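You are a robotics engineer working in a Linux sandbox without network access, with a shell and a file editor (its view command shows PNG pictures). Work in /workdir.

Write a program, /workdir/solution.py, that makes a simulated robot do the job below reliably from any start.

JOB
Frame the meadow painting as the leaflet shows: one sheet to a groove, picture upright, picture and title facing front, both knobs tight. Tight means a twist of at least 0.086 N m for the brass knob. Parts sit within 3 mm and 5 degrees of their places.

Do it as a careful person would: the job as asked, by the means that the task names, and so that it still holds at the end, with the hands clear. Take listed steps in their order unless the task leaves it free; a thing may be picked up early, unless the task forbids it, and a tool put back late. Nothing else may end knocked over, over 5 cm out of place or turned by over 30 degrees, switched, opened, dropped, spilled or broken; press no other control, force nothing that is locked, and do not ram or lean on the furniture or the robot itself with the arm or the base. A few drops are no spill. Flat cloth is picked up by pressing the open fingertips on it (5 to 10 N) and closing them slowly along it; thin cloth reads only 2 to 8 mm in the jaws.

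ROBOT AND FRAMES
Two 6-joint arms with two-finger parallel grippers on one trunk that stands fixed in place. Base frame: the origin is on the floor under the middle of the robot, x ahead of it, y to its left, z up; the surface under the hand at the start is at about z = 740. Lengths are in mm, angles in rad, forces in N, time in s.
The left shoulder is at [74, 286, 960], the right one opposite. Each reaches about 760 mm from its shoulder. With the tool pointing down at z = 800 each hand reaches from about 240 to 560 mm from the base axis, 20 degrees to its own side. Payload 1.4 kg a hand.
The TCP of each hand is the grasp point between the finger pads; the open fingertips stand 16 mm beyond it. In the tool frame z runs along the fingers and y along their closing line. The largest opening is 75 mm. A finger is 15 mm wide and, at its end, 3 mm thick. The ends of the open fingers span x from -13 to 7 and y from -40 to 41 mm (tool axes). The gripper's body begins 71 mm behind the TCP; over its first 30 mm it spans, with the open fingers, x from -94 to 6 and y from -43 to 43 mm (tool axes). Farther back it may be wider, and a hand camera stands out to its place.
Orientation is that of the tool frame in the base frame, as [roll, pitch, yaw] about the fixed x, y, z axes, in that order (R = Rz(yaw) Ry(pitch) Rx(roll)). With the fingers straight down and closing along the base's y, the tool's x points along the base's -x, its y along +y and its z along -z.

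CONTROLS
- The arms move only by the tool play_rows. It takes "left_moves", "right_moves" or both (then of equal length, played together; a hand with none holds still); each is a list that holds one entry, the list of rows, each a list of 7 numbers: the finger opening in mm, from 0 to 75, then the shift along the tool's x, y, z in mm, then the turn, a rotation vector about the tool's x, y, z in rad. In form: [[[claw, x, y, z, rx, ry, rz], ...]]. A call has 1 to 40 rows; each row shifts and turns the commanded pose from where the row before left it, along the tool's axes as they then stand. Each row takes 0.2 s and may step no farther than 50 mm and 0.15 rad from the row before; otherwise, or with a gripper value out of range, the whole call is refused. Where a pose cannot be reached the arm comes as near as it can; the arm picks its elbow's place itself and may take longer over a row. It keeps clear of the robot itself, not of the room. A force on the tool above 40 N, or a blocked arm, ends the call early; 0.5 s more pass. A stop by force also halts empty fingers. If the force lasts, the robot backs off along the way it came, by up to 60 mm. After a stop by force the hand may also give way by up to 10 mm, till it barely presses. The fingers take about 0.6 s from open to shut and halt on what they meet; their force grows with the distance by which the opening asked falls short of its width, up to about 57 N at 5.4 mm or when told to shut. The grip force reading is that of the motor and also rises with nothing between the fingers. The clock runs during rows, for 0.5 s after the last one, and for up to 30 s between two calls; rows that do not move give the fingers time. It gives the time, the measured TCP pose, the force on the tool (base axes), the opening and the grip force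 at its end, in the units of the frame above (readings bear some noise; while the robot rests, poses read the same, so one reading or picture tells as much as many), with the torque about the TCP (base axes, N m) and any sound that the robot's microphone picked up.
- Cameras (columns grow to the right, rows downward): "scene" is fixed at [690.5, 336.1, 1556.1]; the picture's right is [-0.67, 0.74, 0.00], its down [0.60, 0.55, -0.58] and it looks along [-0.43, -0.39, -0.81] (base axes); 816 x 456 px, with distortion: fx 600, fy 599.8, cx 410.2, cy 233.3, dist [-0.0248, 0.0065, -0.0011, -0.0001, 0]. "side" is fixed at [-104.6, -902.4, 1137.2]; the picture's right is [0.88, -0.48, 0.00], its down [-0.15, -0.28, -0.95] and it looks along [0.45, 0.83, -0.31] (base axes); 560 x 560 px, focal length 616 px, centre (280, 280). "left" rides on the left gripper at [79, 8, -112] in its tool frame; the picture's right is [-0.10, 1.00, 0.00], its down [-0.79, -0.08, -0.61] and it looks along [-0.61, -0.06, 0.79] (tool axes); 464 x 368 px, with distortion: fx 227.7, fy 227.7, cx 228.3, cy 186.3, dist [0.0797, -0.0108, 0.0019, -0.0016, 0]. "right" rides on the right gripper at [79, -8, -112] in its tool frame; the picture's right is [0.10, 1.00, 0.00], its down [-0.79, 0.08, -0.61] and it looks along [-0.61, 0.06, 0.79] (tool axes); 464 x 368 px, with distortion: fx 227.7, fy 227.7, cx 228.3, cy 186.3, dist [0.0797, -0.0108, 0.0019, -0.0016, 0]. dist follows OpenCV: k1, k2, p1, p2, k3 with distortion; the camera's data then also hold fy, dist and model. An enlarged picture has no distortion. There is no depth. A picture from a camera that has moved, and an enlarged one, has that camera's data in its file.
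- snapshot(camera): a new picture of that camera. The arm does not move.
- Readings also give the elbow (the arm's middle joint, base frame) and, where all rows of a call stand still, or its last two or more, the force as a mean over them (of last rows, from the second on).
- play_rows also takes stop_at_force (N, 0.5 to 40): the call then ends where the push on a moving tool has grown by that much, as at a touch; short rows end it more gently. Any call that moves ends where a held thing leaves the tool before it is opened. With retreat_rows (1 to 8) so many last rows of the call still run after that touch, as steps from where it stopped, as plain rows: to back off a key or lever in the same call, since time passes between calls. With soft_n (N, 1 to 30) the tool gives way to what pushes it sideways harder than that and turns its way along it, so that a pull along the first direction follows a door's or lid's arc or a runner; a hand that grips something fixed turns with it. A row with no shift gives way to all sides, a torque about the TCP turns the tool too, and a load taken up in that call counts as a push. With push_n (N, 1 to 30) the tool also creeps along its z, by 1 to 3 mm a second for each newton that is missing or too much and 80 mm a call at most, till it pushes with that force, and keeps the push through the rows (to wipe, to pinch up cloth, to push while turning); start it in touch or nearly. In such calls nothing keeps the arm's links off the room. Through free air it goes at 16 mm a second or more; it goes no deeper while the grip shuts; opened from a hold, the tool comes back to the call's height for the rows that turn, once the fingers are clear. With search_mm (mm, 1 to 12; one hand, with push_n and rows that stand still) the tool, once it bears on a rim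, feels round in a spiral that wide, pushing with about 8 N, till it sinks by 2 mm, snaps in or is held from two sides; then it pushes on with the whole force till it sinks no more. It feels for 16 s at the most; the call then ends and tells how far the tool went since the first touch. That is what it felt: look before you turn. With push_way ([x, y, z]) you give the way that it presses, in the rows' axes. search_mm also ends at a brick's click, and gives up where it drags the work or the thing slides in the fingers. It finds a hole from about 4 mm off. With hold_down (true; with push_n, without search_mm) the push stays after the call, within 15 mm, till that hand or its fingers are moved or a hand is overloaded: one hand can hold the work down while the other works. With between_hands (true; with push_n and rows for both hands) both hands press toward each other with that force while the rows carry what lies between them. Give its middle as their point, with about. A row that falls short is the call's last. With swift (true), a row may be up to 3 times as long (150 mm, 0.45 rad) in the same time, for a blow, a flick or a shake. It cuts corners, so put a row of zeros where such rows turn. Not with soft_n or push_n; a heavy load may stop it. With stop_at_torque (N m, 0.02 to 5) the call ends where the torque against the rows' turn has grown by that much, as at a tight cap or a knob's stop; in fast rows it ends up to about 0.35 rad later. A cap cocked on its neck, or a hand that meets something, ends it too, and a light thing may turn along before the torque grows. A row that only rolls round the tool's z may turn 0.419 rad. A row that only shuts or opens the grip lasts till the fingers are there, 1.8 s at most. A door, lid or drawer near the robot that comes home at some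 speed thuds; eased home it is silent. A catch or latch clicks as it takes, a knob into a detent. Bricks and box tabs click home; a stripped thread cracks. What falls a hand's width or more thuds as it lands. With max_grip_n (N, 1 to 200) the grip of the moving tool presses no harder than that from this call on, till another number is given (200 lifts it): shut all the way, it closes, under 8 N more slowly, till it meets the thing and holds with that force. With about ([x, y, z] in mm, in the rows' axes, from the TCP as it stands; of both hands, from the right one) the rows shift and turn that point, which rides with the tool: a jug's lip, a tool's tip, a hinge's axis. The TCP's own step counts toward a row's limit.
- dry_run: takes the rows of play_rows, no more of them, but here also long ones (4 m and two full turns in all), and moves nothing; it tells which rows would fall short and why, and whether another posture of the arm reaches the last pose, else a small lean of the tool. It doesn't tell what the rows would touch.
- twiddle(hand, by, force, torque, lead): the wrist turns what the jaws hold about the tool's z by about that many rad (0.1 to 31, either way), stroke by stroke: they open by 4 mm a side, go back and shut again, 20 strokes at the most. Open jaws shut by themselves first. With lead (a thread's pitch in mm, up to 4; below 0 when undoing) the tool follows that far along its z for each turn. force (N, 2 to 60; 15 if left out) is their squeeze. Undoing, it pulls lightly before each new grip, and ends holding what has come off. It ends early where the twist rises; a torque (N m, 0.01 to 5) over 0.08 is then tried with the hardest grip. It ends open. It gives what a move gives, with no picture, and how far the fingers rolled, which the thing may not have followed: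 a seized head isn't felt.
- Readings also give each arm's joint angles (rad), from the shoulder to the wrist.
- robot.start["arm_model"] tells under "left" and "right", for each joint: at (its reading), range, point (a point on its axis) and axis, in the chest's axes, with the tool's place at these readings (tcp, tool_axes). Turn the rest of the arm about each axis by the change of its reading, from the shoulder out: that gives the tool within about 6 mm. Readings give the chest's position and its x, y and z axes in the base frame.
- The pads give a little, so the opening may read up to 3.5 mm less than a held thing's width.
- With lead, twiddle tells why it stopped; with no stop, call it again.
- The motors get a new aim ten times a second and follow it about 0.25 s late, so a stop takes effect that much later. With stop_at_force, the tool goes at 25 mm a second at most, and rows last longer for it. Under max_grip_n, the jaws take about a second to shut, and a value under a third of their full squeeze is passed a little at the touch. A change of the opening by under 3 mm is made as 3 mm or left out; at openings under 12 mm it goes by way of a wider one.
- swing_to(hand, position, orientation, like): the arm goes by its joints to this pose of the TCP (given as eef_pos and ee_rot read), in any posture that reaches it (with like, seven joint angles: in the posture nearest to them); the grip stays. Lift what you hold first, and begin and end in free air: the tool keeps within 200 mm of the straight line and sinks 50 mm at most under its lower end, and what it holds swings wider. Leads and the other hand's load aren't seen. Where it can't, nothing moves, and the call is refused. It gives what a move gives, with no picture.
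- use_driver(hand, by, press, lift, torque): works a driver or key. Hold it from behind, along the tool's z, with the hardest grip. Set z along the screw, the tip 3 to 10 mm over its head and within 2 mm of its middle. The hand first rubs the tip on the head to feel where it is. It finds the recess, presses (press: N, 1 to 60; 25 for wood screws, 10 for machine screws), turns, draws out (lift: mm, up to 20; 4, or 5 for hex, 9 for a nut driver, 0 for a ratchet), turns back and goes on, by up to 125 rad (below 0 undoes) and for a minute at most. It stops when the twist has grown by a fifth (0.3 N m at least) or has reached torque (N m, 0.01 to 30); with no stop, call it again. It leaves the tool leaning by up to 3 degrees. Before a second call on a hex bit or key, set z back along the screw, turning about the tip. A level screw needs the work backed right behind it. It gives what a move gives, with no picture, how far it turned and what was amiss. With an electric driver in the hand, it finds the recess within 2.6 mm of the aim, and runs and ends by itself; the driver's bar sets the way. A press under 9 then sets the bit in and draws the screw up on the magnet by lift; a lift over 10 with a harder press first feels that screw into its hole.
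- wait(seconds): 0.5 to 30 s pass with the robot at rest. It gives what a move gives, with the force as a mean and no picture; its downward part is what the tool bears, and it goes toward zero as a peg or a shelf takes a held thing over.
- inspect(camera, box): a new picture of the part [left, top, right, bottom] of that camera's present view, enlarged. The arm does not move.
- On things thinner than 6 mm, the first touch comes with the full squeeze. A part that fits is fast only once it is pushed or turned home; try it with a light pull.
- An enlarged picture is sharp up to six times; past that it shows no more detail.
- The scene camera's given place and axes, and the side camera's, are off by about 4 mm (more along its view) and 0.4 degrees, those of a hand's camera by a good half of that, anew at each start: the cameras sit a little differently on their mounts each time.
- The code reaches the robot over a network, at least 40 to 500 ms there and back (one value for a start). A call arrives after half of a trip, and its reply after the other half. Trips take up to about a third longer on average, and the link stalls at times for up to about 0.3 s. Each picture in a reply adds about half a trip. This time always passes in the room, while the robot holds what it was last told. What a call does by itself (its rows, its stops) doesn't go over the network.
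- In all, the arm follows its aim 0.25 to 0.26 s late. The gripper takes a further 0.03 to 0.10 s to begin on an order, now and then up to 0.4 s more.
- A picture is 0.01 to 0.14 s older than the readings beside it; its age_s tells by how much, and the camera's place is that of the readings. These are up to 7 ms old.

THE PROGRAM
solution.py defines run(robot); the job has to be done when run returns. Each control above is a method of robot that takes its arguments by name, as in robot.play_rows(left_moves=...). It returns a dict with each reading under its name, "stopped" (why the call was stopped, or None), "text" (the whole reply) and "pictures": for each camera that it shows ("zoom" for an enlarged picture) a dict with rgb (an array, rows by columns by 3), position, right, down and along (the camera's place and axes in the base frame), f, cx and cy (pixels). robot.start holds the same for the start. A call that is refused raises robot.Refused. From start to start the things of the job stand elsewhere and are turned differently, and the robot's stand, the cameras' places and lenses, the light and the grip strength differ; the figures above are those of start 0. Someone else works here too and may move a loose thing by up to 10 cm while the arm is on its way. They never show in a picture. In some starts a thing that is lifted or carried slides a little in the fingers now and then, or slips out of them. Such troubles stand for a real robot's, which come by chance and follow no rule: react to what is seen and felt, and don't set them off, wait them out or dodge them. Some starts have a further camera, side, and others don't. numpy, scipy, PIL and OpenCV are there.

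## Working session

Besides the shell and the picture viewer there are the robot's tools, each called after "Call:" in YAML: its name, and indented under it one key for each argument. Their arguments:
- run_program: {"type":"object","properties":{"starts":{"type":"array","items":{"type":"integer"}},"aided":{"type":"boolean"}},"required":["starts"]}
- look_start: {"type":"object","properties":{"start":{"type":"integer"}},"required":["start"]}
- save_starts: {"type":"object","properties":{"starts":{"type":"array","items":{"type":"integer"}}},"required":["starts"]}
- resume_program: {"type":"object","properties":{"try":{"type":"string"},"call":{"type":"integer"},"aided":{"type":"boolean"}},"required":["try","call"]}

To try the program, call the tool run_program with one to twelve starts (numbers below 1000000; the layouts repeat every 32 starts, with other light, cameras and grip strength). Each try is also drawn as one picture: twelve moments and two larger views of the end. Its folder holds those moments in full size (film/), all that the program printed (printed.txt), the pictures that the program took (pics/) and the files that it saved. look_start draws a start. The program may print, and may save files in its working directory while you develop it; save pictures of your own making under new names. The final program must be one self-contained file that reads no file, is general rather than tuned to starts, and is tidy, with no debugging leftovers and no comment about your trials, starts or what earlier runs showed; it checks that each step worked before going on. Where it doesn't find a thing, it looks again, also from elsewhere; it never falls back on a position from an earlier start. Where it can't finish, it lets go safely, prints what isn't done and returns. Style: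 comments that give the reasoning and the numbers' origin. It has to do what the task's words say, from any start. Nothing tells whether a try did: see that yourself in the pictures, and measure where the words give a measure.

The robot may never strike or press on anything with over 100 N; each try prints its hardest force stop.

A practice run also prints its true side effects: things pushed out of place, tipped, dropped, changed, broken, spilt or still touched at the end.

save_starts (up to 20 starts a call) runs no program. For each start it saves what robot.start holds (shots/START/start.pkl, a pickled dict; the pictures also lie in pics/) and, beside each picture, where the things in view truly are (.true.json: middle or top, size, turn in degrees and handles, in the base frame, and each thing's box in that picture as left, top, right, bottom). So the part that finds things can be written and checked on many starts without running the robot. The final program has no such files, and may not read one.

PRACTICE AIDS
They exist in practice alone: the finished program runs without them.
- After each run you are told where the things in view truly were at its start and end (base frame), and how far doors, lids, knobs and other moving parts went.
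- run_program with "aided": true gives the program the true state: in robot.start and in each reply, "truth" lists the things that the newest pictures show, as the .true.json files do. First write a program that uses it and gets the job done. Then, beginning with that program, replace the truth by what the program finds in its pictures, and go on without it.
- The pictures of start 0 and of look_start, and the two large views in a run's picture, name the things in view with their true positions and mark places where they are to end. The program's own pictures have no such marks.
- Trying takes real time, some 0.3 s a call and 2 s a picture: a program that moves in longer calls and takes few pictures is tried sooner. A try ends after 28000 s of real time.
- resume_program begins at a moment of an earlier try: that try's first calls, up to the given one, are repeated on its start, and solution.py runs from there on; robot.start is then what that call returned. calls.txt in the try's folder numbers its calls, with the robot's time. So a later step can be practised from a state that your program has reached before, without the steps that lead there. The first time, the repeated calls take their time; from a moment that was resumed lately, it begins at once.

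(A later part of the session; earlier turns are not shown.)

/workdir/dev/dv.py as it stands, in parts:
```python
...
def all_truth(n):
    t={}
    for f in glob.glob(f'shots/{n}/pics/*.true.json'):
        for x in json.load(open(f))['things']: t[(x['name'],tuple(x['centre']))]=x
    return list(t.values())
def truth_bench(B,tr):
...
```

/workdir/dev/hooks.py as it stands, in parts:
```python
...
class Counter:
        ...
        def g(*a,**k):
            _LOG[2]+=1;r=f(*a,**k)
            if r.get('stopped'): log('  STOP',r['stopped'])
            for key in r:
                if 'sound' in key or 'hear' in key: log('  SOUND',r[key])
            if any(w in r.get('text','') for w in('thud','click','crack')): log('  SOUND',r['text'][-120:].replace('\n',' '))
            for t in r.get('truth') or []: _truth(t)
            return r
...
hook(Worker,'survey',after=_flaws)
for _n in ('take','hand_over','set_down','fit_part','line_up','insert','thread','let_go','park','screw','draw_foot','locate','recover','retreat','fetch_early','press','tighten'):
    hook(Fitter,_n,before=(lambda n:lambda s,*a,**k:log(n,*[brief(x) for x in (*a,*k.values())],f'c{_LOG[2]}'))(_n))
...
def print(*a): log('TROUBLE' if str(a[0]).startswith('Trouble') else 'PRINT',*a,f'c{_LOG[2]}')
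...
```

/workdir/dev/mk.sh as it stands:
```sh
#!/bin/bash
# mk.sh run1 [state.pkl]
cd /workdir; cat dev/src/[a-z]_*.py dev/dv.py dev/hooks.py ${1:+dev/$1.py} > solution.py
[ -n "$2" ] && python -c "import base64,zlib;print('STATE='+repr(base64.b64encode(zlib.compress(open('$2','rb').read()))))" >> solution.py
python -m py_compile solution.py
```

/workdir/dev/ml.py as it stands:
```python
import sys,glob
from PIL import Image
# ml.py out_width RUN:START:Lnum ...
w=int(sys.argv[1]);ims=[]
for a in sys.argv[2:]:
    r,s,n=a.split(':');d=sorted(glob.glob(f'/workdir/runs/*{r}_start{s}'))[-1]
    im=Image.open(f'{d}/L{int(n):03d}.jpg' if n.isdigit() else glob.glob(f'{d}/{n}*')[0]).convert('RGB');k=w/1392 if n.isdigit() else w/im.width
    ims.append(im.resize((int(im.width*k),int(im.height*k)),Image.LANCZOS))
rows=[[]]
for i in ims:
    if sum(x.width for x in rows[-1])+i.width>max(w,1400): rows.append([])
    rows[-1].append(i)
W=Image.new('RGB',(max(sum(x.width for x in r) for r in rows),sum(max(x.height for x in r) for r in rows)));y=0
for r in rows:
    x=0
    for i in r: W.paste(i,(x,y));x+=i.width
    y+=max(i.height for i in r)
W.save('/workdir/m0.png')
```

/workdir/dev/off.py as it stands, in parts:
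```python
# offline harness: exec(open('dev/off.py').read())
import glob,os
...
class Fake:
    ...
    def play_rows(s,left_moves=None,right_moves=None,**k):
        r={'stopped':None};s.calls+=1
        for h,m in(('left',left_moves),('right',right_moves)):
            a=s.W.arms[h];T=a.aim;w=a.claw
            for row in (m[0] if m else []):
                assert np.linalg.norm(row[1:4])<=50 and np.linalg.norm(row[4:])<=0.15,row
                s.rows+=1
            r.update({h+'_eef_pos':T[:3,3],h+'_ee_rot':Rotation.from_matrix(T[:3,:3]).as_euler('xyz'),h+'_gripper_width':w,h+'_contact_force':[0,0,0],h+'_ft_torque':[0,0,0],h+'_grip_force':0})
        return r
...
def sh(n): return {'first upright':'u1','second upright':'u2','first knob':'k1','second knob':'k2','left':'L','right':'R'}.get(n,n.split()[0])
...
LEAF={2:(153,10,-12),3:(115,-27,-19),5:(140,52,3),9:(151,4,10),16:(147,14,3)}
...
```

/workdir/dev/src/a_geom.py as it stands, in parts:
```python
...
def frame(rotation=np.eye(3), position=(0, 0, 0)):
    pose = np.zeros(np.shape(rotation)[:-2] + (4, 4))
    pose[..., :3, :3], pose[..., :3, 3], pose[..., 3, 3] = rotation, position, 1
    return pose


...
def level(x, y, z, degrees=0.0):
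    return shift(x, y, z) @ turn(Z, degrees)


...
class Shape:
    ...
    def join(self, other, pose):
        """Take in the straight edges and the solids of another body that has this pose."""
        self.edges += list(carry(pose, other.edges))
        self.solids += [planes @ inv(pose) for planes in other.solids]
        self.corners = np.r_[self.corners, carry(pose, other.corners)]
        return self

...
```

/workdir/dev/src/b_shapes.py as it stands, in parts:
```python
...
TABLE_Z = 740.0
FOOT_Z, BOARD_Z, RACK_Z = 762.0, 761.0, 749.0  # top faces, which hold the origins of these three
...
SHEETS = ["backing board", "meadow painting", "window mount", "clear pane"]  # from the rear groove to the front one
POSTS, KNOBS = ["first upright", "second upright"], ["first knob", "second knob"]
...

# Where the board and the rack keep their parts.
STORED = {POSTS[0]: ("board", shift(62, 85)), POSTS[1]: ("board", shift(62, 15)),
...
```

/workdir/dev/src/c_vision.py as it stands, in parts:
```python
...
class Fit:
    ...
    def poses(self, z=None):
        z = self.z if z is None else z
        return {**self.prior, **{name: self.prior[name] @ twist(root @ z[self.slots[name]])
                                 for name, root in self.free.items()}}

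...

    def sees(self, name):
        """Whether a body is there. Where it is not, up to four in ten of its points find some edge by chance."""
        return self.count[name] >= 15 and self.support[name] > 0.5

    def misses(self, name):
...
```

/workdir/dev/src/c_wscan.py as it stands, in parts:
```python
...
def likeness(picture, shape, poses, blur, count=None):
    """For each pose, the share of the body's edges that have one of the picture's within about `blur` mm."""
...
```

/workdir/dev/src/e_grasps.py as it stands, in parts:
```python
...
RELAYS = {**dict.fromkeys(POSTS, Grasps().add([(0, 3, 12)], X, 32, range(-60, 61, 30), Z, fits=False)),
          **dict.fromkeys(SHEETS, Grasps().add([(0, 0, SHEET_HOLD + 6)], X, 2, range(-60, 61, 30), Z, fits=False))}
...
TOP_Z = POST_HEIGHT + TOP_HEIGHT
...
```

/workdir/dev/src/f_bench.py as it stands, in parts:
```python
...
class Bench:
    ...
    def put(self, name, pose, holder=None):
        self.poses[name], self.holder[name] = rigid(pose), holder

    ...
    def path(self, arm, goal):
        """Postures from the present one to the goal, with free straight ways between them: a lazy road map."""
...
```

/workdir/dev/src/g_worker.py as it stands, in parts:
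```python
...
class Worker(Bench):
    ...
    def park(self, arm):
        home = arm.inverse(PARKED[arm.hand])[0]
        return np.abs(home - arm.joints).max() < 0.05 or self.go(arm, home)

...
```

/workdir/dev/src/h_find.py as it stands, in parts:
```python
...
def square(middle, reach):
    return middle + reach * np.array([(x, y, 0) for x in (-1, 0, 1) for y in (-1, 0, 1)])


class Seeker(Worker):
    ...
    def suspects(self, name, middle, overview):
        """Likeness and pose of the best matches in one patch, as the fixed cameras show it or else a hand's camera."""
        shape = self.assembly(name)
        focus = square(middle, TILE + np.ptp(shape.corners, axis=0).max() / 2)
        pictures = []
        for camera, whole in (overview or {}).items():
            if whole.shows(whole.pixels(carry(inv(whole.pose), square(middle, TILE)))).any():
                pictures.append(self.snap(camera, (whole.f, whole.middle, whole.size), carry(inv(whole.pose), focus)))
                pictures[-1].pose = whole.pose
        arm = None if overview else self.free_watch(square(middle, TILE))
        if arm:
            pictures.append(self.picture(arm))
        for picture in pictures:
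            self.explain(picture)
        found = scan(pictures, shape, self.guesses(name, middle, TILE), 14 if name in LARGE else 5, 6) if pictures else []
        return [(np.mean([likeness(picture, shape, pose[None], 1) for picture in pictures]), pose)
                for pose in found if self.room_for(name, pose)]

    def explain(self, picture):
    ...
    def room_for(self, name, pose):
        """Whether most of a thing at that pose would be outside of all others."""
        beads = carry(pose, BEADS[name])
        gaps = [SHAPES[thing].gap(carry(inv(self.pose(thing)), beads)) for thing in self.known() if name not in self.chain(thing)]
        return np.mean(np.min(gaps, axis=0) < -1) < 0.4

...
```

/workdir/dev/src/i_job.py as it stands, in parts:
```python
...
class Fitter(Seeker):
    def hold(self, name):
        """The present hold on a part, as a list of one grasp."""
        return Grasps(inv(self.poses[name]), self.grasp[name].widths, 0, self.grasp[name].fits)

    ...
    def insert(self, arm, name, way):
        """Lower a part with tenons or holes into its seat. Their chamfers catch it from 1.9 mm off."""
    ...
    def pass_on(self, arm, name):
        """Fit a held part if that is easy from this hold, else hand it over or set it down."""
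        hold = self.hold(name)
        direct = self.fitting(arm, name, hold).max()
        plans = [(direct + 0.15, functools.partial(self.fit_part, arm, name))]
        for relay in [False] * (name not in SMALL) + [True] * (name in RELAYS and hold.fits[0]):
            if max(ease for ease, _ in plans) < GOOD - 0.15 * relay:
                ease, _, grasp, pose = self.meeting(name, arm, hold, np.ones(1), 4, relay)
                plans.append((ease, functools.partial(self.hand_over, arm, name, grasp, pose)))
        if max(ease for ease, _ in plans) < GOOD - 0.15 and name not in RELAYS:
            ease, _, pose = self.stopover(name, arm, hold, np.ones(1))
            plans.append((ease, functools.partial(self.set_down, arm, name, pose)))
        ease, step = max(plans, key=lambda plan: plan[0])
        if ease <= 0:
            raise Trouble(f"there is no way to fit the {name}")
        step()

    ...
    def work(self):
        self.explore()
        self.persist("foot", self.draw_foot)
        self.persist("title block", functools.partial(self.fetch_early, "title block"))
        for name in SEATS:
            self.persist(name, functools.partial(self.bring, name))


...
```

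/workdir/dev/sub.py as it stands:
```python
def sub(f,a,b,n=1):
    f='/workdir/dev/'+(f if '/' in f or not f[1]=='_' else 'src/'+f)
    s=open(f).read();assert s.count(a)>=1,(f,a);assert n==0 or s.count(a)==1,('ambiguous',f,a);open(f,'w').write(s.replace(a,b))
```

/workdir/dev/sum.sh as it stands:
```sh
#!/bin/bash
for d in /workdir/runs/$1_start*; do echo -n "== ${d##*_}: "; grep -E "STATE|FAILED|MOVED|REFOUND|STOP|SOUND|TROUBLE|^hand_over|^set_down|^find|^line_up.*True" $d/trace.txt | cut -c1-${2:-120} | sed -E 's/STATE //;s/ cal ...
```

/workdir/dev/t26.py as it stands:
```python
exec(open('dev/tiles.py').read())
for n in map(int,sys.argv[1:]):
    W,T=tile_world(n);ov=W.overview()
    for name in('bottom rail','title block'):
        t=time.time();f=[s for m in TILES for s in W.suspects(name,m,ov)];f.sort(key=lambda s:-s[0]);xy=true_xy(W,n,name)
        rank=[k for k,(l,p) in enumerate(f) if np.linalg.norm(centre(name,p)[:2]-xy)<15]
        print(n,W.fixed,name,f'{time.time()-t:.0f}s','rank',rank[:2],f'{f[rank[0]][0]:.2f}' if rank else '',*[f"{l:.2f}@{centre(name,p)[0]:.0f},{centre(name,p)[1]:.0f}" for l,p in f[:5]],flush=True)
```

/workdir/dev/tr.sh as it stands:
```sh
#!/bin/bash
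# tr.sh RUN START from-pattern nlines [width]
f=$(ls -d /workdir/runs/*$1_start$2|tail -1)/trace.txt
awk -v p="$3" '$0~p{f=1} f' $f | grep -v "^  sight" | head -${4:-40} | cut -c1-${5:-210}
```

```bash
cd /workdir; head -1 runs/027_start1/trace.txt; for s in 1 3 13 15; do echo "== $s"; grep -E "confirm (bottom|title)|TROUBLE|END|rival" runs/027_start$s/trace.txt | awk '/confirm leaflet/{f=1} 1' | tail -n +25 | cut -c1-190 | tail -26; done
```

```text
env 1 1 2
== 1
    rival 261/0.96 s57.5 [ 280. -383.  749.    0.    1. -172.]
    rival 261/0.96 s57.5 [ 280. -383.  749.    0.   -0.    8.]
    rival 262/0.96 s57.1 [ 280. -385.  749.    0.    0. -172.]
    rival 261/0.96 s56.3 [ 280. -386.  749.    0.   -0.    8.]
    rival 261/0.96 s57.1 [ 279. -381.  749.    1.   -0.    8.]
    rival 293/0.95 s56.9 [ 280. -383.  749.    0.    1. -171.]
    rival 293/0.95 s56.9 [ 280. -383.  749.    1.   -0.    9.]
    rival 292/0.94 s56.7 [ 280. -383.  749.    1.   -0.    9.]
    rival 293/0.95 s56.9 [ 280. -383.  749.    0.    1. -171.]
    rival 293/0.95 s56.8 [ 280. -384.  749.    1.   -0.    9.]
  confirm bottom rail True [ 279. -385.  750.    0.    0. -171.] -> [ 280. -383.  754.] h-171 lean1 truth ([282.0, -385.0, 755.0], 188.0, 0) None c93
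  L005 confirm bottom:293/0.95 bottom[-0.3 -0.2 -0.1 -0.5 0.1 0.5] R[0 -0.1 0 0 0 0]
    rival 137/0.97 s58.3 [ 286. -207.  748.   -0.   -0.  -12.]
    rival 135/0.96 s57.2 [ 285. -209.  748.   -0.    0.  -12.]
    rival 136/0.96 s57.6 [ 286. -205.  748.    0.   -0.  -12.]
    rival 121/0.85 s50.2 [ 287. -217.  751.   -2.   -1.  -11.]
    rival 110/0.79 s46.4 [ 285. -198.  745.    1.    1.  -13.]
    rival 71/0.47 s27.1 [ 286. -205.  742.   10.   13.  174.]
    rival 278/0.92 s55.0 [ 285. -206.  748.    0.    0.  -12.]
    rival 277/0.91 s54.8 [ 285. -206.  748.    0.    0.  -12.]
    rival 278/0.92 s54.9 [ 285. -207.  748.    0.    0.  -12.]
    rival 279/0.92 s54.1 [ 285. -208.  749.   -0.    0.  -12.]
    rival 277/0.91 s54.3 [ 285. -204.  747.    0.    0.  -12.]
  confirm title block True [ 285. -205.  748.   -0.    0.  -12.] -> [ 285. -206.  752.] h-12 lean0 truth ([287.0, -208.0, 752.0], -12.0, 0) None c123
  L006 confirm title:278/0.92 title[-1.1 0.9 0.1 0.3 0.2 -0.1] R[-0.3 -0.2 0.1 0 0 0]
END c147 cpu74
== 3
  confirm bottom rail True [ 246. -142.  756. -127.   -0. -127.] -> [ 225. -147.  756.] h137 lean94 truth ([584.0, -392.0, 760.0], 35.0, 14) None c99
  L007 confirm bottom:138/0.54 bottom[2.2 -5.2 -4.1 1.7 5.2 4.1] R[-1.7 -0.5 0 0.1 -0.1 0.1]
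    rival 266/0.99 s59.1 [ 306. -262.  748.    1.   -0.  100.]
    rival 125/0.75 s44.8 [ 305. -257.  749.    1.   -1.  -83.]
    rival 265/0.98 s58.6 [ 304. -263.  748.    1.   -0.  101.]
    rival 210/0.78 s45.7 [ 301. -264.  748.    1.    1.  103.]
    rival 119/0.73 s43.4 [ 304. -260.  750.   -1.    1.  -78.]
    rival 122/0.74 s44.1 [ 303. -261.  750.   -0.    0.  -79.]
    rival 279/1.00 s59.8 [ 306. -263.  748.   -0.    1.  101.]
    rival 279/1.00 s59.8 [ 305. -263.  748.   -0.    1.  101.]
    rival 249/0.89 s53.1 [ 302. -264.  748.   -0.    1.  101.]
    rival 153/0.81 s48.5 [ 305. -257.  750.   -0.   -2.  -80.]
    rival 155/0.83 s49.6 [ 307. -261.  747.   -2.    0.  -79.]
    rival 162/0.88 s52.3 [ 305. -261.  746.   -2.    0.  -78.]
  confirm title block True [ 305. -264.  748.   -0.   -0.  100.] -> [ 306. -263.  752.] h101 lean1 truth ([305.0, -262.0, 752.0], 100.0, 0) None c128
  L008 confirm title:279/1.00 title[-0.4 0 -0.4 0.4 1.4 0.4] R[-0.1 0 -0.1 0 0 0]
TROUBLE Trouble: the foot is not where it should be. c131
    rival 230/1.00 s59.7 [452.  -4. 762.   0.   0.  10.]
    rival 230/1.00 s57.1 [454.  -4. 762.   0.   0.  10.]
    rival 230/1.00 s57.8 [453.  -6. 762.   0.   0.  10.]
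    rival 96/0.38 s22.9 [490.   2. 762.   0.   0.   9.]
    rival 99/0.35 s20.2 [459. -44. 762.   0.   0.  10.]
    rival 191/0.99 s59.7 [453.  -6. 762.   0.   0.  10.]
    rival 191/0.99 s59.7 [453.  -6. 762.   0.   0.  10.]
    rival 191/0.99 s59.7 [453.  -6. 762.   0.   0.  10.]
END c160 cpu77
== 13
    rival 226/0.89 s53.1 [ 523. -446.  751.    9.   35.  -20.]
    rival 195/0.78 s46.4 [ 519. -460.  749.   48.  -10.  149.]
    rival 206/0.82 s49.4 [ 530. -436.  749.   48.  -10.  149.]
    rival 203/0.81 s48.5 [ 522. -455.  749.    7.   35.  -23.]
    rival 260/0.95 s56.8 [ 523. -447.  750.    8.   39.  -23.]
    rival 261/0.95 s57.0 [ 523. -447.  750.   53.  -11.  148.]
    rival 194/0.70 s41.7 [ 530. -436.  750.   46.  -10.  151.]
    rival 212/0.79 s47.0 [ 522. -451.  749.    7.   40.  -26.]
    rival 232/0.95 s55.3 [ 522. -450.  750.   53.  -11.  148.]
  confirm bottom rail True [ 522. -448.  750.    8.   38.  -23.] -> [ 526. -448.  754.] h-23 lean40 truth ([529.0, -451.0, 754.0], -24.0, 39) None c94
  L005 confirm bottom:261/0.95 bottom[-0.1 1.1 -0.8 -0.1 -3.8 -3.3] R[-0.2 0.2 0 0 0 0]
    rival 308/0.99 s59.2 [ 290. -135.  749.   -1.   -1. -100.]
    rival 308/0.99 s58.9 [ 289. -135.  749.   -1.   -1. -100.]
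    rival 308/0.99 s58.8 [ 292. -135.  749.   -1.   -1. -100.]
    rival 124/0.67 s40.2 [ 289. -145.  748.   -2.    0.   81.]
    rival 151/0.53 s31.9 [ 290. -145.  748.  -63.   72.   62.]
    rival 157/0.78 s45.3 [ 289. -127.  757.    2.   -4.   82.]
    rival 170/0.87 s52.0 [ 291. -135.  749.    0.    0. -100.]
    rival 171/0.87 s52.3 [ 290. -135.  749.    0.    0. -100.]
    rival 171/0.87 s52.3 [ 291. -136.  749.    0.    0. -100.]
    rival 112/0.65 s39.2 [ 289. -129.  756.    2.   -6.   81.]
    rival 129/0.74 s44.1 [ 291. -145.  747.    1.   -1.   80.]
    rival 118/0.56 s33.0 [ 291. -144.  748.  -62.   85.   61.]
  confirm title block True [ 289. -133.  748.    0.    0. -100.] -> [ 291. -135.  753.] h-100 lean0 truth ([294.0, -136.0, 752.0], 260.0, 0) None c125
  L006 confirm title:171/0.87 title[0.3 -0.5 0.5 -0.2 1.4 -0.4] R[-0.1 0.1 0.1 0 0 0]
END c148 cpu73
== 15
    rival 127/0.98 s58.4 [ 596. -157.  740.    0.    0.    4.]
    rival 130/0.98 s58.4 [ 601. -154.  740.    0.    0.    5.]
    rival 84/0.63 s37.6 [ 597. -116.  740.    0.    0.    4.]
    rival 152/0.57 s33.8 [164. 480. 750. -52.  -3. 164.]
    rival 117/0.50 s29.9 [166. 488. 750.   1. -36.  -5.]
    rival 216/0.57 s34.4 [164. 472. 750.  -1.  -3. 177.]
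    rival 149/0.54 s31.9 [164. 476. 749.   2. -35.  -9.]
    rival 161/0.55 s33.0 [166. 480. 751.  -0. -35.   3.]
    rival 167/0.52 s30.3 [165. 474. 753.  20.   1. 177.]
    rival 120/0.43 s25.7 [167. 481. 751. -58.   6. 165.]
    rival 124/0.42 s25.1 [166. 476. 752.  -1. -38.  -2.]
    rival 149/0.53 s31.3 [165. 473. 751.  -6. -35.  -6.]
  confirm bottom rail True [165. 459. 750.   0. -39.   0.] -> [166. 474. 757.] h178 lean13 truth ([337.0, -230.0, 759.0], 207.0, 13) None c89
  L005 confirm bottom:149/0.53 bottom[1.6 -2.0 1.0 -6.8 -0.6 4.9] L[0 0.7 0.1 -0.1 0 0]
    rival 29/0.52 s15.0 [170. 435. 748.  -0.  -3.   0.]
    rival 37/0.63 s23.0 [170. 428. 748.   0.  -7.   0.]
    rival 156/0.62 s37.4 [197. 469. 749.  -1.  -1.   1.]
    rival 0/0.00 s0.0 [169. 457. 748.  -0.   0.  -0.]
    rival 6/0.32 s1.8 [168. 448. 747.   0.   0.  -0.]
    rival 83/0.32 s18.1 [ 208.  470.  746.  -16.   -4. -179.]
    rival 9/0.09 s0.8 [198. 469. 748.  -2.  -1.  -1.]
    rival 73/0.59 s33.7 [174. 420. 741.   4. -11.  -3.]
    rival 40/0.39 s14.4 [174. 429. 742.   4.  -6.  -3.]
  confirm title block True [187. 450. 748. 155.  -1.  90.] -> [174. 420. 745.] h-4 lean11 truth ([282.0, -53.0, 752.0], 163.0, 0) None c117
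  L006 confirm title:73/0.59 title[3.3 -8.1 -7.0 3.5 -3.9 -3.6] L[-1.5 2.4 0 -0.2 -0.1 0.1]
END c126 cpu72
```

```bash
cd /workdir; grep -h "L0.. confirm" runs/026_start*/trace.txt runs/027_start*/trace.txt | grep -E "rack|board|leaflet|foot" | awk '{print $3,$4,$5,$6,$7}' | sed -E 's/[a-z0-9]+\[.*//' | sort | awk '{printf "%s | ", $0}'; echo
python - <<'E'
import sys;sys.path.insert(0,'dev')
from sub import sub
sub('i_job.py','[True] * (name in RELAYS and hold.fits[0])','[True] * bool(name in RELAYS and hold.fits[0])')
sub('h_find.py','''        return [(np.mean([likeness(picture, shape, pose[None], 1) for picture in pictures]), pose)
                for pose in found if self.room_for(name, pose)]
''','''        # Among the many edges of the floor or a hand anything fits somehow, but no better than it does beside.
        beside = frame(np.tile(np.eye(3), (9, 1, 1)), square(np.zeros(3), 22))
        values = [np.mean([likeness(picture, shape, beside @ pose, 1) for picture in pictures], axis=0) for pose in found]
        return [(value[4] - np.median(value), pose) for value, pose in zip(values, found) if self.room_for(name, pose)]
''')
E
(python dev/t26.py 2 3 4 12 > /tmp/a.txt 2>&1 &  python dev/t26.py 13 15 16 51 > /tmp/b.txt 2>&1; wait); cat /tmp/a.txt /tmp/b.txt | cut -c1-140
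```

```text
board:100/0.81 u1:339/0.95 u2:272/0.97 k1:26/0.81 k2:26/0.84 | board:102/0.82 u1:338/0.96 u2:271/0.96 k1:28/0.88 k2:25/0.81 | board:124/0.87 u1:104/0.96 u2:90/0.99 k1:29/0.91 k2:32/0.94 | board:138/0.86 u1:120/1.00 u2:150/0.61 k1:27/0.79 k2:23/0.70 | board:140/0.85 u1:386/0.97 u2:325/0.97 k1:19/0.58 k2:26/0.81 | board:52/0.84 u1:79/0.80 u2:127/0.95 k1:8/0.62 k2:25/0.81 | board:68/0.86 u1:305/0.94 u2:273/0.97 k1:28/0.85 k2:26/0.84 | board:73/0.75 u1:98/0.93 u2:128/0.93 k1:27/0.87 k2:27/0.87 | board:84/0.79 u1:319/0.99 u2:258/0.97 k1:26/0.76 k2:27/0.82 | board:86/0.74 u1:289/0.86 u2:251/0.93 k1:28/0.88 k2:27/0.87 | board:89/0.61 u1:342/0.95 u2:281/0.93 k1:22/0.65 k2:21/0.68 | board:96/0.76 u1:344/0.91 u2:280/0.93 k1:20/0.61 k2:22/0.69 | foot:191/0.99  | foot:237/0.81  | foot:259/0.87  | foot:260/0.88  | foot:268/0.99  | foot:285/0.98  | foot:294/1.00  | foot:296/0.95  | foot:306/0.99  | foot:309/1.00  | foot:310/0.99  | foot:316/1.00  | foot:331/1.00  | leaflet:101/0.98  | leaflet:102/1.00  | leaflet:104/0.98  | leaflet:104/0.99  | leaflet:110/0.98  | leaflet:130/0.98  | leaflet:132/0.97  | leaflet:142/0.99  | leaflet:162/0.96  | leaflet:70/0.78  | leaflet:82/0.94  | leaflet:86/0.96  | rack:197/0.77  | rack:198/0.76  | rack:214/0.63  | rack:226/0.65  | rack:228/0.71  | rack:242/0.80  | rack:244/0.79  | rack:259/0.84  | rack:262/0.86  | rack:270/0.83  | rack:289/0.83  | rack:295/0.86  | 
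2 ['scene', 'side'] bottom rail 18s rank [0, 1] 0.41 0.41@613,-195 0.39@613,-195 0.38@608,-195 0.38@610,-194 0.35@618,-193
2 ['scene', 'side'] title block 12s rank [0, 1] 0.50 0.50@333,-138 0.40@333,-138 0.39@333,-142 0.38@340,-133 0.38@335,-144
3 ['scene', 'side'] bottom rail 18s rank [0, 1] 0.32 0.32@595,-391 0.31@596,-391 0.31@425,507 0.31@425,521 0.30@425,514
3 ['scene', 'side'] title block 10s rank [0, 1] 0.52 0.52@314,-263 0.42@313,-255 0.40@314,-263 0.36@307,-264 0.35@285,639
4 ['scene', 'side'] bottom rail 21s rank [0, 1] 0.44 0.44@599,-212 0.43@599,-212 0.41@599,-212 0.39@599,-212 0.29@607,-206
4 ['scene', 'side'] title block 13s rank [0, 1] 0.66 0.66@563,88 0.49@565,95 0.48@561,80 0.42@562,87 0.41@559,72
12 ['scene', 'side'] bottom rail 16s rank [0, 1] 0.51 0.51@444,-503 0.50@444,-502 0.39@444,-495 0.39@444,-495 0.34@445,-510
12 ['scene', 'side'] title block 9s rank [0, 1] 0.53 0.53@245,-191 0.43@257,-191 0.41@237,-192 0.36@431,-513 0.35@430,-504
13 ['scene', 'side'] bottom rail 18s rank [0, 1] 0.51 0.51@534,-448 0.49@534,-448 0.49@534,-448 0.49@534,-448 0.40@531,-455
13 ['scene', 'side'] title block 11s rank [0, 1] 0.58 0.58@298,-133 0.40@291,-132 0.39@299,-135 0.39@306,-134 0.37@297,-140
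15 ['scene', 'side'] bottom rail 15s rank [1, 2] 0.38 0.39@176,443 0.38@346,-232 0.37@348,-235 0.37@349,-236 0.36@348,-235
15 ['scene', 'side'] title block 11s rank [0, 1] 0.61 0.61@294,-55 0.48@287,-53 0.46@292,-62 0.44@297,-46 0.35@213,-10
16 ['scene', 'side'] bottom rail 21s rank [0, 1] 0.60 0.60@376,-324 0.58@376,-325 0.48@374,-333 0.48@374,-334 0.47@379,-314
16 ['scene', 'side'] title block 12s rank [0, 1] 0.52 0.52@536,-266 0.51@538,-266 0.41@545,-267 0.40@532,-274 0.40@527,-265
51 ['scene', 'side'] bottom rail 16s rank [0, 1] 0.52 0.52@310,-302 0.51@310,-302 0.45@307,-292 0.42@307,-292 0.39@303,-304
51 ['scene', 'side'] title block 9s rank [0, 1] 0.64 0.64@323,-66 0.50@324,-58 0.50@322,-74 0.50@323,-66 0.49@291,-296
```

```bash
cd /workdir; python - <<'E'
import sys;sys.path.insert(0,'dev')
from sub import sub
sub('c_vision.py','''    def sees(self, name):
        """Whether a body is there. Where it is not, up to four in ten of its points find some edge by chance."""
        return self.count[name] >= 15 and self.support[name] > 0.5
''','''    def sees(self, name):
        """Whether a body is there. On floor boards, up to six in ten of a small one's points find some edge by chance."""
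        return self.count[name] >= 15 and self.support[name] > (0.55 if name in FAINT else 0.7)
''')
sub('b_shapes.py','''# Where the board and the rack keep''','''FAINT = ["board", "rack", *SHEETS, *KNOBS]  # pale, clear or shiny: a good part of their edges may not show

# Where the board and the rack keep''')
E
cat > dev/logic.py <<'E'
# whole job on a perfect kinematic robot without vision: python dev/logic.py N...
exec(open('dev/off.py').read())
import traceback
class Stub:
    free={};support={}
    def misses(s,n): return False
class Dry(Fitter):
    def explore(s): pass
    def look(s,*a,**k): return Stub()
    def locate(s,n): s.lost.discard(n)
    def close_on(s,arm,name,g): s.robot.width[arm.hand]=g.widths[0]-.8;super().close_on(arm,name,g)
    def knob_gap(s,arm,name): s.poses[name][2,3]=max(TOP_Z,s.poses[name][2,3]-1.5);return s.poses[name][2,3]-TOP_Z
    def above(s,name): return max(super().above(name),0)
for _n in('take','hand_over','set_down','fit_part','screw','recover'):
    def f(s,*a,_n=_n):
        s.robot.steps.append(_n[:4]+''.join(':'+(x.hand[0] if isinstance(x,Arm) else sh(x)) for x in a if isinstance(x,(Arm,str))));return getattr(Fitter,_n)(s,*a)
    setattr(Dry,_n,f)
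class Fake2(Fake):
    def play_rows(s,**k):
        r=super().play_rows(**k)
        for h,a in s.W.arms.items():
            if a.claw==0: r[h+'_gripper_width']=s.width[h];r[h+'_ft_torque']=[0,0,.2]
        return r
for n in map(int,sys.argv[1:]):
    R=Fake2(n);R.steps=[];R.width=dict(left=18,right=18);W=truth_bench(Dry(R),all_truth(n));R.W=W;W.lost.clear();t=time.time()
    if n in LEAF: x,y,a=LEAF[n];W.put('leaflet',W.pose('foot')@level(x,y,TABLE_Z-FOOT_Z,a))
    try:
        for a in W.arms.values(): W.park(a)
        W.work();res='OK'
    except Exception as e: res='FAIL '+(str(e) if isinstance(e,Trouble) else traceback.format_exc()[-700:])
    print(n,res,f'{time.time()-t:.0f}s calls {R.calls} rows {R.rows}',' '.join(x for x in R.steps if x[:4] not in('take','fit_','scre')),flush=True)
E
(python dev/logic.py 0 1 2 3 4 5 6 7 8 9 > /tmp/a.txt 2>&1 &  python dev/logic.py 10 11 12 13 14 15 16 17 18 19 > /tmp/b.txt 2>&1; wait); cat /tmp/a.txt /tmp/b.txt | cut -c1-250
```

```text
0 OK 21s calls 295 rows 2732 hand:l:backing set_:r:title
1 OK 20s calls 299 rows 2780 hand:r:u2 hand:l:window set_:r:title
2 OK 33s calls 299 rows 2792 set_:r:bottom hand:l:backing set_:l:title
3 OK 21s calls 305 rows 2888 hand:r:u2 hand:l:meadow hand:r:meadow hand:l:window set_:r:title
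4 OK 24s calls 324 rows 3020 set_:l:title hand:r:u2 hand:r:bottom hand:l:backing hand:l:meadow hand:l:clear
5 OK 19s calls 294 rows 2681 hand:r:u2 hand:l:meadow hand:r:meadow
6 OK 34s calls 280 rows 2721 hand:l:backing
7 OK 23s calls 304 rows 2896 set_:l:bottom hand:l:backing set_:l:title
8 OK 23s calls 304 rows 2795 hand:r:u2 hand:l:meadow set_:r:title
9 OK 24s calls 315 rows 2921 hand:r:u2 hand:l:backing hand:r:backing hand:l:meadow hand:r:meadow hand:l:clear
10 OK 22s calls 308 rows 2863 hand:r:bottom hand:l:backing hand:l:window set_:r:title
11 OK 37s calls 278 rows 2734 hand:l:backing set_:l:title
12 OK 18s calls 268 rows 2626 
13 OK 25s calls 286 rows 2690 hand:r:bottom hand:l:meadow hand:r:meadow
14 OK 28s calls 287 rows 2664 hand:l:u2 hand:l:backing hand:l:meadow hand:l:window
15 OK 18s calls 281 rows 2694 hand:r:window set_:l:title
16 OK 23s calls 285 rows 2772 hand:r:u2 hand:l:backing
17 OK 59s calls 317 rows 2979 hand:l:u2 hand:r:bottom hand:l:backing hand:l:meadow hand:l:window
18 OK 64s calls 293 rows 2769 set_:l:bottom set_:r:title
19 OK 46s calls 305 rows 2919 hand:r:u2 hand:r:bottom hand:l:backing set_:l:title
```

```bash
cd /workdir; dev/mk.sh
```

```text
(no output)
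```

Call:
run_program:
  starts: [1,3,13,15]
  aided: true

```text
start 1: the program ran to its end; ended at 828 s after 371 calls; force stops 0; side effects: none; picture: runs/028_start1/film.png
truly, at the start (base frame, mm): frame foot middle [458.0, -36.0, 751.0], turned -96.0 degrees; frame upright middle [498.0, -205.0, 845.0], turned -90.0 degrees; frame upright middle [498.0, -275.0, 845.0], turned -90.0 degrees; bottom rail middle [282.0, -385.0, 755.0], turned 98.0 degrees; top rail middle [378.0, -338.0, 771.0], turned -90.0 degrees; title block middle [287.0, -208.0, 752.0], turned -102.0 degrees; clear pane middle [381.0, 292.0, 823.0], turned -83.0 degrees; window mount middle [395.0, 152.0, 823.0], turned -83.0 degrees; meadow painting middle [482.0, 305.0, 823.0], turned -83.0 degrees; backing board middle [500.0, 166.0, 823.0], turned -83.0 degrees; brass knob middle [374.0, -188.0, 772.0], turned -90.0 degrees; brass knob middle [374.0, -233.0, 772.0], turned -90.0 degrees; sheet rack middle [438.0, 228.0, 755.0], turned -83.0 degrees; frame parts board middle [436.0, -293.0, 750.0], turned -90.0 degrees; frame leaflet middle [691.0, -11.0, 873.0], turned -90.0 degrees
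truly, at the end (base frame, mm): frame foot middle [436.0, -42.0, 751.0], turned -92.0 degrees; frame upright middle [448.0, -103.0, 846.0], turned -92.0 degrees; frame upright middle [452.0, 19.0, 846.0], turned 88.0 degrees; bottom rail middle [448.0, -42.0, 771.0], turned -92.0 degrees; top rail middle [378.0, -338.0, 771.0], turned -90.0 degrees; title block middle [287.0, -208.0, 752.0], turned -102.0 degrees; clear pane middle [381.0, 292.0, 823.0], turned -83.0 degrees; window mount middle [395.0, 152.0, 823.0], turned -83.0 degrees; meadow painting middle [482.0, 305.0, 823.0], turned -83.0 degrees; backing board middle [500.0, 166.0, 823.0], turned -83.0 degrees; brass knob middle [374.0, -188.0, 772.0], turned -90.0 degrees; brass knob middle [374.0, -233.0, 772.0], turned -90.0 degrees; frame parts board middle [436.0, -293.0, 750.0], turned -90.0 degrees; sheet rack middle [438.0, 228.0, 755.0], turned -83.0 degrees

start 3: the program ran to its end; ended at 1240 s after 688 calls; force stops 0; side effects: frame painting is still touched; picture: runs/028_start3/film.png
truly, at the start (base frame, mm): frame foot middle [512.0, -26.0, 751.0], turned -82.0 degrees; frame upright middle [534.0, -208.0, 845.0], turned -93.0 degrees; frame upright middle [530.0, -278.0, 845.0], turned -93.0 degrees; bottom rail middle [584.0, -392.0, 760.0], turned -55.0 degrees; top rail middle [407.0, -335.0, 771.0], turned -93.0 degrees; title block middle [305.0, -262.0, 752.0], turned 10.0 degrees; clear pane middle [419.0, 316.0, 823.0], turned -88.0 degrees; window mount middle [421.0, 176.0, 823.0], turned -88.0 degrees; meadow painting middle [522.0, 320.0, 823.0], turned -88.0 degrees; backing board middle [527.0, 180.0, 823.0], turned -88.0 degrees; brass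 knob middle [411.0, -185.0, 772.0], turned -93.0 degrees; brass knob middle [409.0, -230.0, 772.0], turned -93.0 degrees; sheet rack middle [471.0, 248.0, 755.0], turned -88.0 degrees; frame parts board middle [468.0, -293.0, 750.0], turned -93.0 degrees
truly, at the end (base frame, mm): frame foot middle [433.0, -23.0, 751.0], turned -88.0 degrees; frame upright middle [450.0, -83.0, 846.0], turned -87.0 degrees; frame upright middle [445.0, 39.0, 846.0], turned 92.0 degrees; bottom rail middle [447.0, -22.0, 767.0], turned 93.0 degrees; top rail middle [407.0, -335.0, 771.0], turned -93.0 degrees; title block middle [305.0, -262.0, 752.0], turned 10.0 degrees; clear pane middle [419.0, 316.0, 823.0], turned -88.0 degrees; window mount middle [420.0, 176.0, 823.0], turned -88.0 degrees; meadow painting middle [184.0, 393.0, 959.0], turned 0.0 degrees; backing board middle [457.0, -21.0, 850.0], turned -87.0 degrees; brass knob middle [411.0, -185.0, 772.0], turned -93.0 degrees; brass knob middle [408.0, -230.0, 772.0], turned -93.0 degrees; frame parts board middle [467.0, -293.0, 750.0], turned -93.0 degrees; sheet rack middle [470.0, 248.0, 755.0], turned -88.0 degrees

start 13: the program ran to its end; ended at 1077 s after 548 calls; force stops 0; side effects: frame painting is still touched; frame upright0 is still touched; picture: runs/028_start13/film.png
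truly, at the start (base frame, mm): frame foot middle [447.0, -16.0, 751.0], turned -81.0 degrees; frame upright middle [467.0, -234.0, 845.0], turned -88.0 degrees; frame upright middle [469.0, -304.0, 845.0], turned -88.0 degrees; bottom rail middle [529.0, -451.0, 754.0], turned -114.0 degrees; top rail middle [351.0, -371.0, 771.0], turned -88.0 degrees; title block middle [294.0, -136.0, 752.0], turned 170.0 degrees; clear pane middle [390.0, 327.0, 823.0], turned -96.0 degrees; window mount middle [372.0, 188.0, 823.0], turned -96.0 degrees; meadow painting middle [492.0, 316.0, 823.0], turned -96.0 degrees; backing board middle [477.0, 177.0, 823.0], turned -96.0 degrees; brass knob middle [342.0, -221.0, 772.0], turned -88.0 degrees; brass knob middle [344.0, -266.0, 772.0], turned -88.0 degrees; sheet rack middle [431.0, 252.0, 755.0], turned -96.0 degrees; frame parts board middle [407.0, -324.0, 750.0], turned -88.0 degrees; frame leaflet middle [675.0, -40.0, 873.0], turned -88.0 degrees
truly, at the end (base frame, mm): frame foot middle [433.0, -20.0, 751.0], turned -90.0 degrees; frame upright middle [447.0, -81.0, 847.0], turned -90.0 degrees; frame upright middle [446.0, 46.0, 847.0], turned 90.0 degrees; bottom rail middle [447.0, -20.0, 767.0], turned 90.0 degrees; top rail middle [351.0, -371.0, 771.0], turned -88.0 degrees; title block middle [294.0, -136.0, 752.0], turned 170.0 degrees; clear pane middle [390.0, 327.0, 823.0], turned -96.0 degrees; window mount middle [371.0, 189.0, 823.0], turned -96.0 degrees; meadow painting middle [450.0, -17.0, 880.0], turned -89.0 degrees; backing board middle [456.0, -19.0, 850.0], turned -90.0 degrees; brass knob middle [342.0, -221.0, 772.0], turned -88.0 degrees; brass knob middle [344.0, -266.0, 772.0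], turned -88.0 degrees; frame leaflet middle [675.0, -40.0, 873.0], turned -88.0 degrees; frame parts board middle [407.0, -324.0, 750.0], turned -88.0 degrees; sheet rack middle [431.0, 252.0, 755.0], turned -96.0 degrees

start 15: the program ran to its end; ended at 2908 s after 1304 calls; force stops 0; side effects: frame knob1 is still touched; picture: runs/028_start15/film.png
truly, at the start (base frame, mm): frame foot middle [445.0, -140.0, 751.0], turned -90.0 degrees; frame upright middle [505.0, -336.0, 845.0], turned -102.0 degrees; frame upright middle [490.0, -404.0, 845.0], turned -102.0 degrees; bottom rail middle [337.0, -230.0, 759.0], turned 117.0 degrees; top rail middle [359.0, -441.0, 771.0], turned -102.0 degrees; title block middle [282.0, -53.0, 752.0], turned 73.0 degrees; clear pane middle [378.0, 185.0, 823.0], turned -78.0 degrees; window mount middle [404.0, 48.0, 823.0], turned -78.0 degrees; meadow painting middle [478.0, 207.0, 823.0], turned -78.0 degrees; backing board middle [508.0, 70.0, 823.0], turned -78.0 degrees; brass knob middle [387.0, -293.0, 772.0], turned -102.0 degrees; brass knob middle [377.0, -337.0, 772.0], turned -102.0 degrees; sheet rack middle [441.0, 127.0, 755.0], turned -78.0 degrees; frame parts board middle [426.0, -409.0, 750.0], turned -102.0 degrees; frame leaflet middle [690.0, -144.0, 873.0], turned -85.0 degrees
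truly, at the end (base frame, mm): frame foot middle [232.0, -416.0, 751.0], turned 50.0 degrees; frame upright middle [292.0, -356.0, 869.0], turned 42.0 degrees; frame upright middle [207.0, -438.0, 898.0], turned -138.0 degrees; bottom rail middle [221.0, -407.0, 767.0], turned 49.0 degrees; top rail middle [273.0, -394.0, 963.0], turned 44.0 degrees; title block middle [282.0, -53.0, 752.0], turned 73.0 degrees; meadow painting middle [239.0, -396.0, 857.0], turned 44.0 degrees; backing board middle [235.0, -391.0, 857.0], turned 44.0 degrees; brass knob middle [324.0, -350.0, 968.0], turned -87.0 degrees; brass knob middle [234.0, -436.0, 1002.0], turned -16.0 degrees; frame parts board middle [424.0, -413.0, 750.0], turned -101.0 degrees; sheet rack middle [441.0, 127.0, 755.0], turned -78.0 degrees
```

```bash
cd /workdir; dev/sum.sh 028
```

```text
== start1:   MOVED frame foot [435. -41. 751.] -92.00 0 c131;first upright 135;second upright 166;HO;bottom rail 204;TROUBLE Trouble: there is no way to take the bottom rail. c250;bottom rail 316;TROUBLE Trouble: there is no way to take the bottom rail. c316;bottom rail 333;TROUBLE Trouble: there is no way to take the bottom rail. c333;bottom rail 343;TROUBLE Trouble: there is no way to take the bottom rail. c343;bottom rail 360;TROUBLE Trouble: there is no way to take the bottom rail. c360;bottom rail 370;TROUBLE Trouble: there is no way to take the bottom rail. c370;
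== start13:   MOVED frame foot [431. -19. 751.] -90.00 0 c134;first upright 138;second upright 175;RETRY;bottom rail 225;HO;  MOVED frame foot [433. -20. 754.] -90.00 3 c304;backing board 308;HO;meadow painting 373;TROUBLE Trouble: something is in the way of the right hand. c392;meadow painting 408;TROUBLE Trouble: something is in the way of the right hand. c418;meadow painting 424;TROUBLE Trouble: the meadow painting sticks in its grooves. c449;meadow painting 456;TROUBLE Trouble: the meadow painting sticks in its grooves. c480;meadow painting 487;TROUBLE Trouble: the meadow painting sticks in its grooves. c506;meadow painting 513;TROUBLE Trouble: the meadow painting sticks in its grooves. c547;
== start15: first upright 118;second upright 147;HO;bottom rail 201;SD;backing board 275;meadow painting 324;RETRY;RETRY;RETRY;window mount 492;HO;TROUBLE Trouble: the left hand cannot reach there. c550;window mount 556;TROUBLE Trouble: the left hand cannot reach there. c556;window mount 562;TROUBLE Trouble: the left hand cannot reach there. c566;window mount 572;HO;HO;clear pane 633;RETRY;RETRY;RETRY;top rail 764;first knob 806;second knob 981;RETRY;RETRY;RETRY;TROUBLE Trouble: the second knob did not go in. c1029;second knob 1035;RETRY;RETRY;RETRY;TROUBLE Trouble: the second knob did not go in. c1088;  MOVED frame foot [ 255. -394.  783.] 52.00 6 c1094;  MOVED frame parts board [ 425. -413.  750.] -101.00 0 c1094;  MOVED frame foot [ 254. -394.  780.] 51.00 5 c1110;  MOVED frame foot [ 253. -394.  776.] 51.00 3 c1131;  MOVED frame foot [ 252. -393.  772.] 50.00 2 c1135;  MOVED frame foot [ 251. -393.  767.] 50.00 5 c1137;  MOVED frame foot [ 251. -393.  762.] 50.00 7 c1139;  MOVED frame foot [ 253. -395.  760.] 48.00 8 c1142;  MOVED frame foot [ 256. -401.  759.] 44.00 10 c1143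;TROUBLE Trouble: the foot is nowhere to be seen. c1172;TROUBLE Trouble: the foot is nowhere to be seen. c1255;  MOVED frame foot [ 253. -401.  758.] 45.00 10 c1296;  MOVED frame foot [ 238. -409.  755.] 49.00 10 c1299;TROUBLE Trouble: the left hand was stopped: it fell short. c1299;  MOVED frame foot [ 232. -416.  751.] 50.00 0 c1301;TROUBLE Trouble: the left hand was stopped: it fell short. c1303;
== start3:   MOVED frame foot [433. -22. 752.] -88.00 0 c133;first upright 137;second upright 164;HO;bottom rail 220;SD;backing board 293;RETRY;meadow painting 364;HO;HO;TROUBLE Trouble: the meadow painting sticks in its grooves. c427;meadow painting 434;RETRY;TROUBLE Trouble: the meadow painting sticks in its grooves. c512;meadow painting 519;RETRY;RETRY;TROUBLE Trouble: something is in the way of the left hand. c616;meadow painting 622;TROUBLE Trouble: something is in the way of the left hand. c636;meadow painting 643;TROUBLE Trouble: something is in the way of the left hand. c657;meadow painting 663;TROUBLE Trouble: the left hand cannot reach there. c686;
```

```bash
cd /workdir; dev/tr.sh 028 1 "STATE bottom rail" 48 230
```

```text
STATE bottom rail call 204
take right bottom rail tool[0 -6 24 -110 110 30] c204
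  L020 r bottom:222/0.81 bottom[-0.8 0.9 0.3 0.2 0.4 -0.1] R[0.5 -0.4 -0.1 0 0 0]
  settle 1.50 [-0.9 -1.1 -0.9] trim [0. 0. 0.] c208
  settle 1.00 [-0.9 -0.  -0.5] trim [-0.6  0.3 -1. ] c210
  width 31.30 of 32.00 53.90 [-0.4 -0.  -0.4 -0.  -0.   0. ]
fit_part right bottom rail c212
line_up right bottom rail  c212
park left c212
  L021 r+l foot:252/0.88 u1:84/0.99 u2:377/0.96 bottom:390/0.86 foot[-0.9 -0.4 0 0 0 0] u1[0.1 -0.1 0 -0.1 0 0] u2[-0.1 -0.1 0 -0.1 0 0] bottom[-0.1 0.7 1.0 -0.3 -0.1 -0.4] R[0.4 -0.4 -0.1 0 0 0.1] L[-0.8 0 -1.2 -0.2 -0.2 0.1]
    at bottom rail [-49.3  -2.1  53.3  -0.4 -37.4  -0.8]
thread right bottom rail   100.60 c217
  settle 0.60 [0.1 0.5 0.6] trim [2.1 0.1 0.2] c224
  L022 r+l foot:290/0.88 u1:108/0.88 u2:277/0.94 bottom:400/0.87 foot[0.9 -0.7 0 0 0 -0.2] u1[0.1 -0.1 0 -0.1 0 0.1] u2[0 0 0 -0.1 0 0.1] bottom[0 0.1 0 0 -0.2 0] R[-1.0 0.7 0.1 0 -0.1 -0.1] L[-0.1 -0.5 0.3 0 0 0.1]
    at bottom rail [-37.5  -0.5  54.1  -1.3 -37.9  -3.5]
  settle 0.60 [ 0.2 -0.3 -1.1] trim [2.2 0.7 1.3] c232
  L023 r+l foot:291/0.90 u1:125/0.89 u2:254/0.95 bottom:401/0.87 foot[-0.1 0 0 0 0 0] u1[0 -0.1 0 -0.1 0 0.1] u2[0 0 0 0 0 0] bottom[0 0 0 0 0 0] R[0 0 0.1 0 0 0] L[0.1 0 0 0 0 0]
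    at bottom rail [-35.9  -1.6  56.3  -1.6 -37.7  -3.8]
  lag 0.44 [-0.5 -0.6  0.4] [-1.3, -1.0, 0.6]
  lag 0.26 [-0.3 -0.9 -0.3] [-2.0, -1.3, -0.1]
  settle 0.60 [ 0.  -0.1 -0. ] trim [ 2.3 -0.6 -0.3] c241
  L024 r+l foot:113/0.78 u1:137/0.90 u2:114/0.93 bottom:311/0.86 foot[-0.1 0.5 0 0 0 0.2] u1[0.1 -0.2 0 -1.1 0.2 0.8] u2[-0.2 0 -0.1 -0.3 -0.1 -0.8] bottom[-0.3 0.7 -0.5 0.5 0.4 0] R[0 -0.1 0 0 0 -0.1] L[0.1 0 0 -0.1 0 0.2]
    at bottom rail [ -5.4   0.1  14.4   0.4 -37.1  -0.1]
let_go right bottom rail foot 14 c246
  L025 r+l foot:129/0.78 u1:181/0.87 u2:243/0.90 bottom:199/0.68 foot[0 -1.5 0 0 0 -0.5] u1[-0.4 -0.3 0 2.0 0.1 -0.2] u2[0.4 -0.4 -0.1 0.2 0.1 0.3] bottom[4.1 1.3 1.5 0.4 -11.9 0.4] R[-0.2 0.4 0.5 0 0 0.1] L[0 -0.2 0.4 0.1 -0.1 -0
  !! bring there is no way to take the bottom rail
TROUBLE Trouble: there is no way to take the bottom rail. c250
recover bottom rail c250
retreat left c250
retreat right c251
locate foot c252
    rival 86/0.69 s181.8 [434. -42. 762.   0.   0.  -3.]
    rival 88/0.70 s180.0 [435. -41. 762.   0.   0.  -2.]
    rival 85/0.69 s180.6 [433. -42. 762.   0.   0.  -3.]
    rival 66/0.53 s161.5 [441. -41. 762.   0.   0.  -1.]
    rival 31/0.24 s106.3 [429. -46. 762.   0.   0.  13.]
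  confirm foot False [434. -42. 762.   0.   0.  -2.] -> [431. -47. 752.] h12 lean0 truth ([436.0, -42.0, 751.0], -2.0, 0) None c254
  L026 confirm foot:86/0.69 u1:152/0.54 u2:342/0.87 bottom:109/0.93 foot[0.5 -0.1 0 0 0 0.4] R[0.1 0.3 -0.4 -0.1 0.1 0.1]
park left c254
park right c255
  suspects [434. -42.] 0.30@433,-41 0.17@425,-42 0.12@426,-40
    rival 116/0.84 s190.0 [434. -39. 762.   0.   0.  -3.]
    rival 114/0.83 s182.4 [434. -39. 762.   0.   0.  -2.]
    rival 114/0.83 s192.3 [433. -38. 762.   0.   0.  -3.]
    rival 41/0.34 s94.5 [432. -45. 762.   0.   0.  15.]
    rival 38/0.28 s112.8 [440. -41. 762.   0.   0.   4.]
    rival 45/0.39 s151.7 [432. -39. 762.   0.   0.  -2.]
    rival 45/0.39 s150.5 [432. -39. 762.   0.   0.  -2.]
```

```bash
cd /workdir; python dev/ml.py 1400 028:1:24 028:1:25
```

```text
(no output)
```

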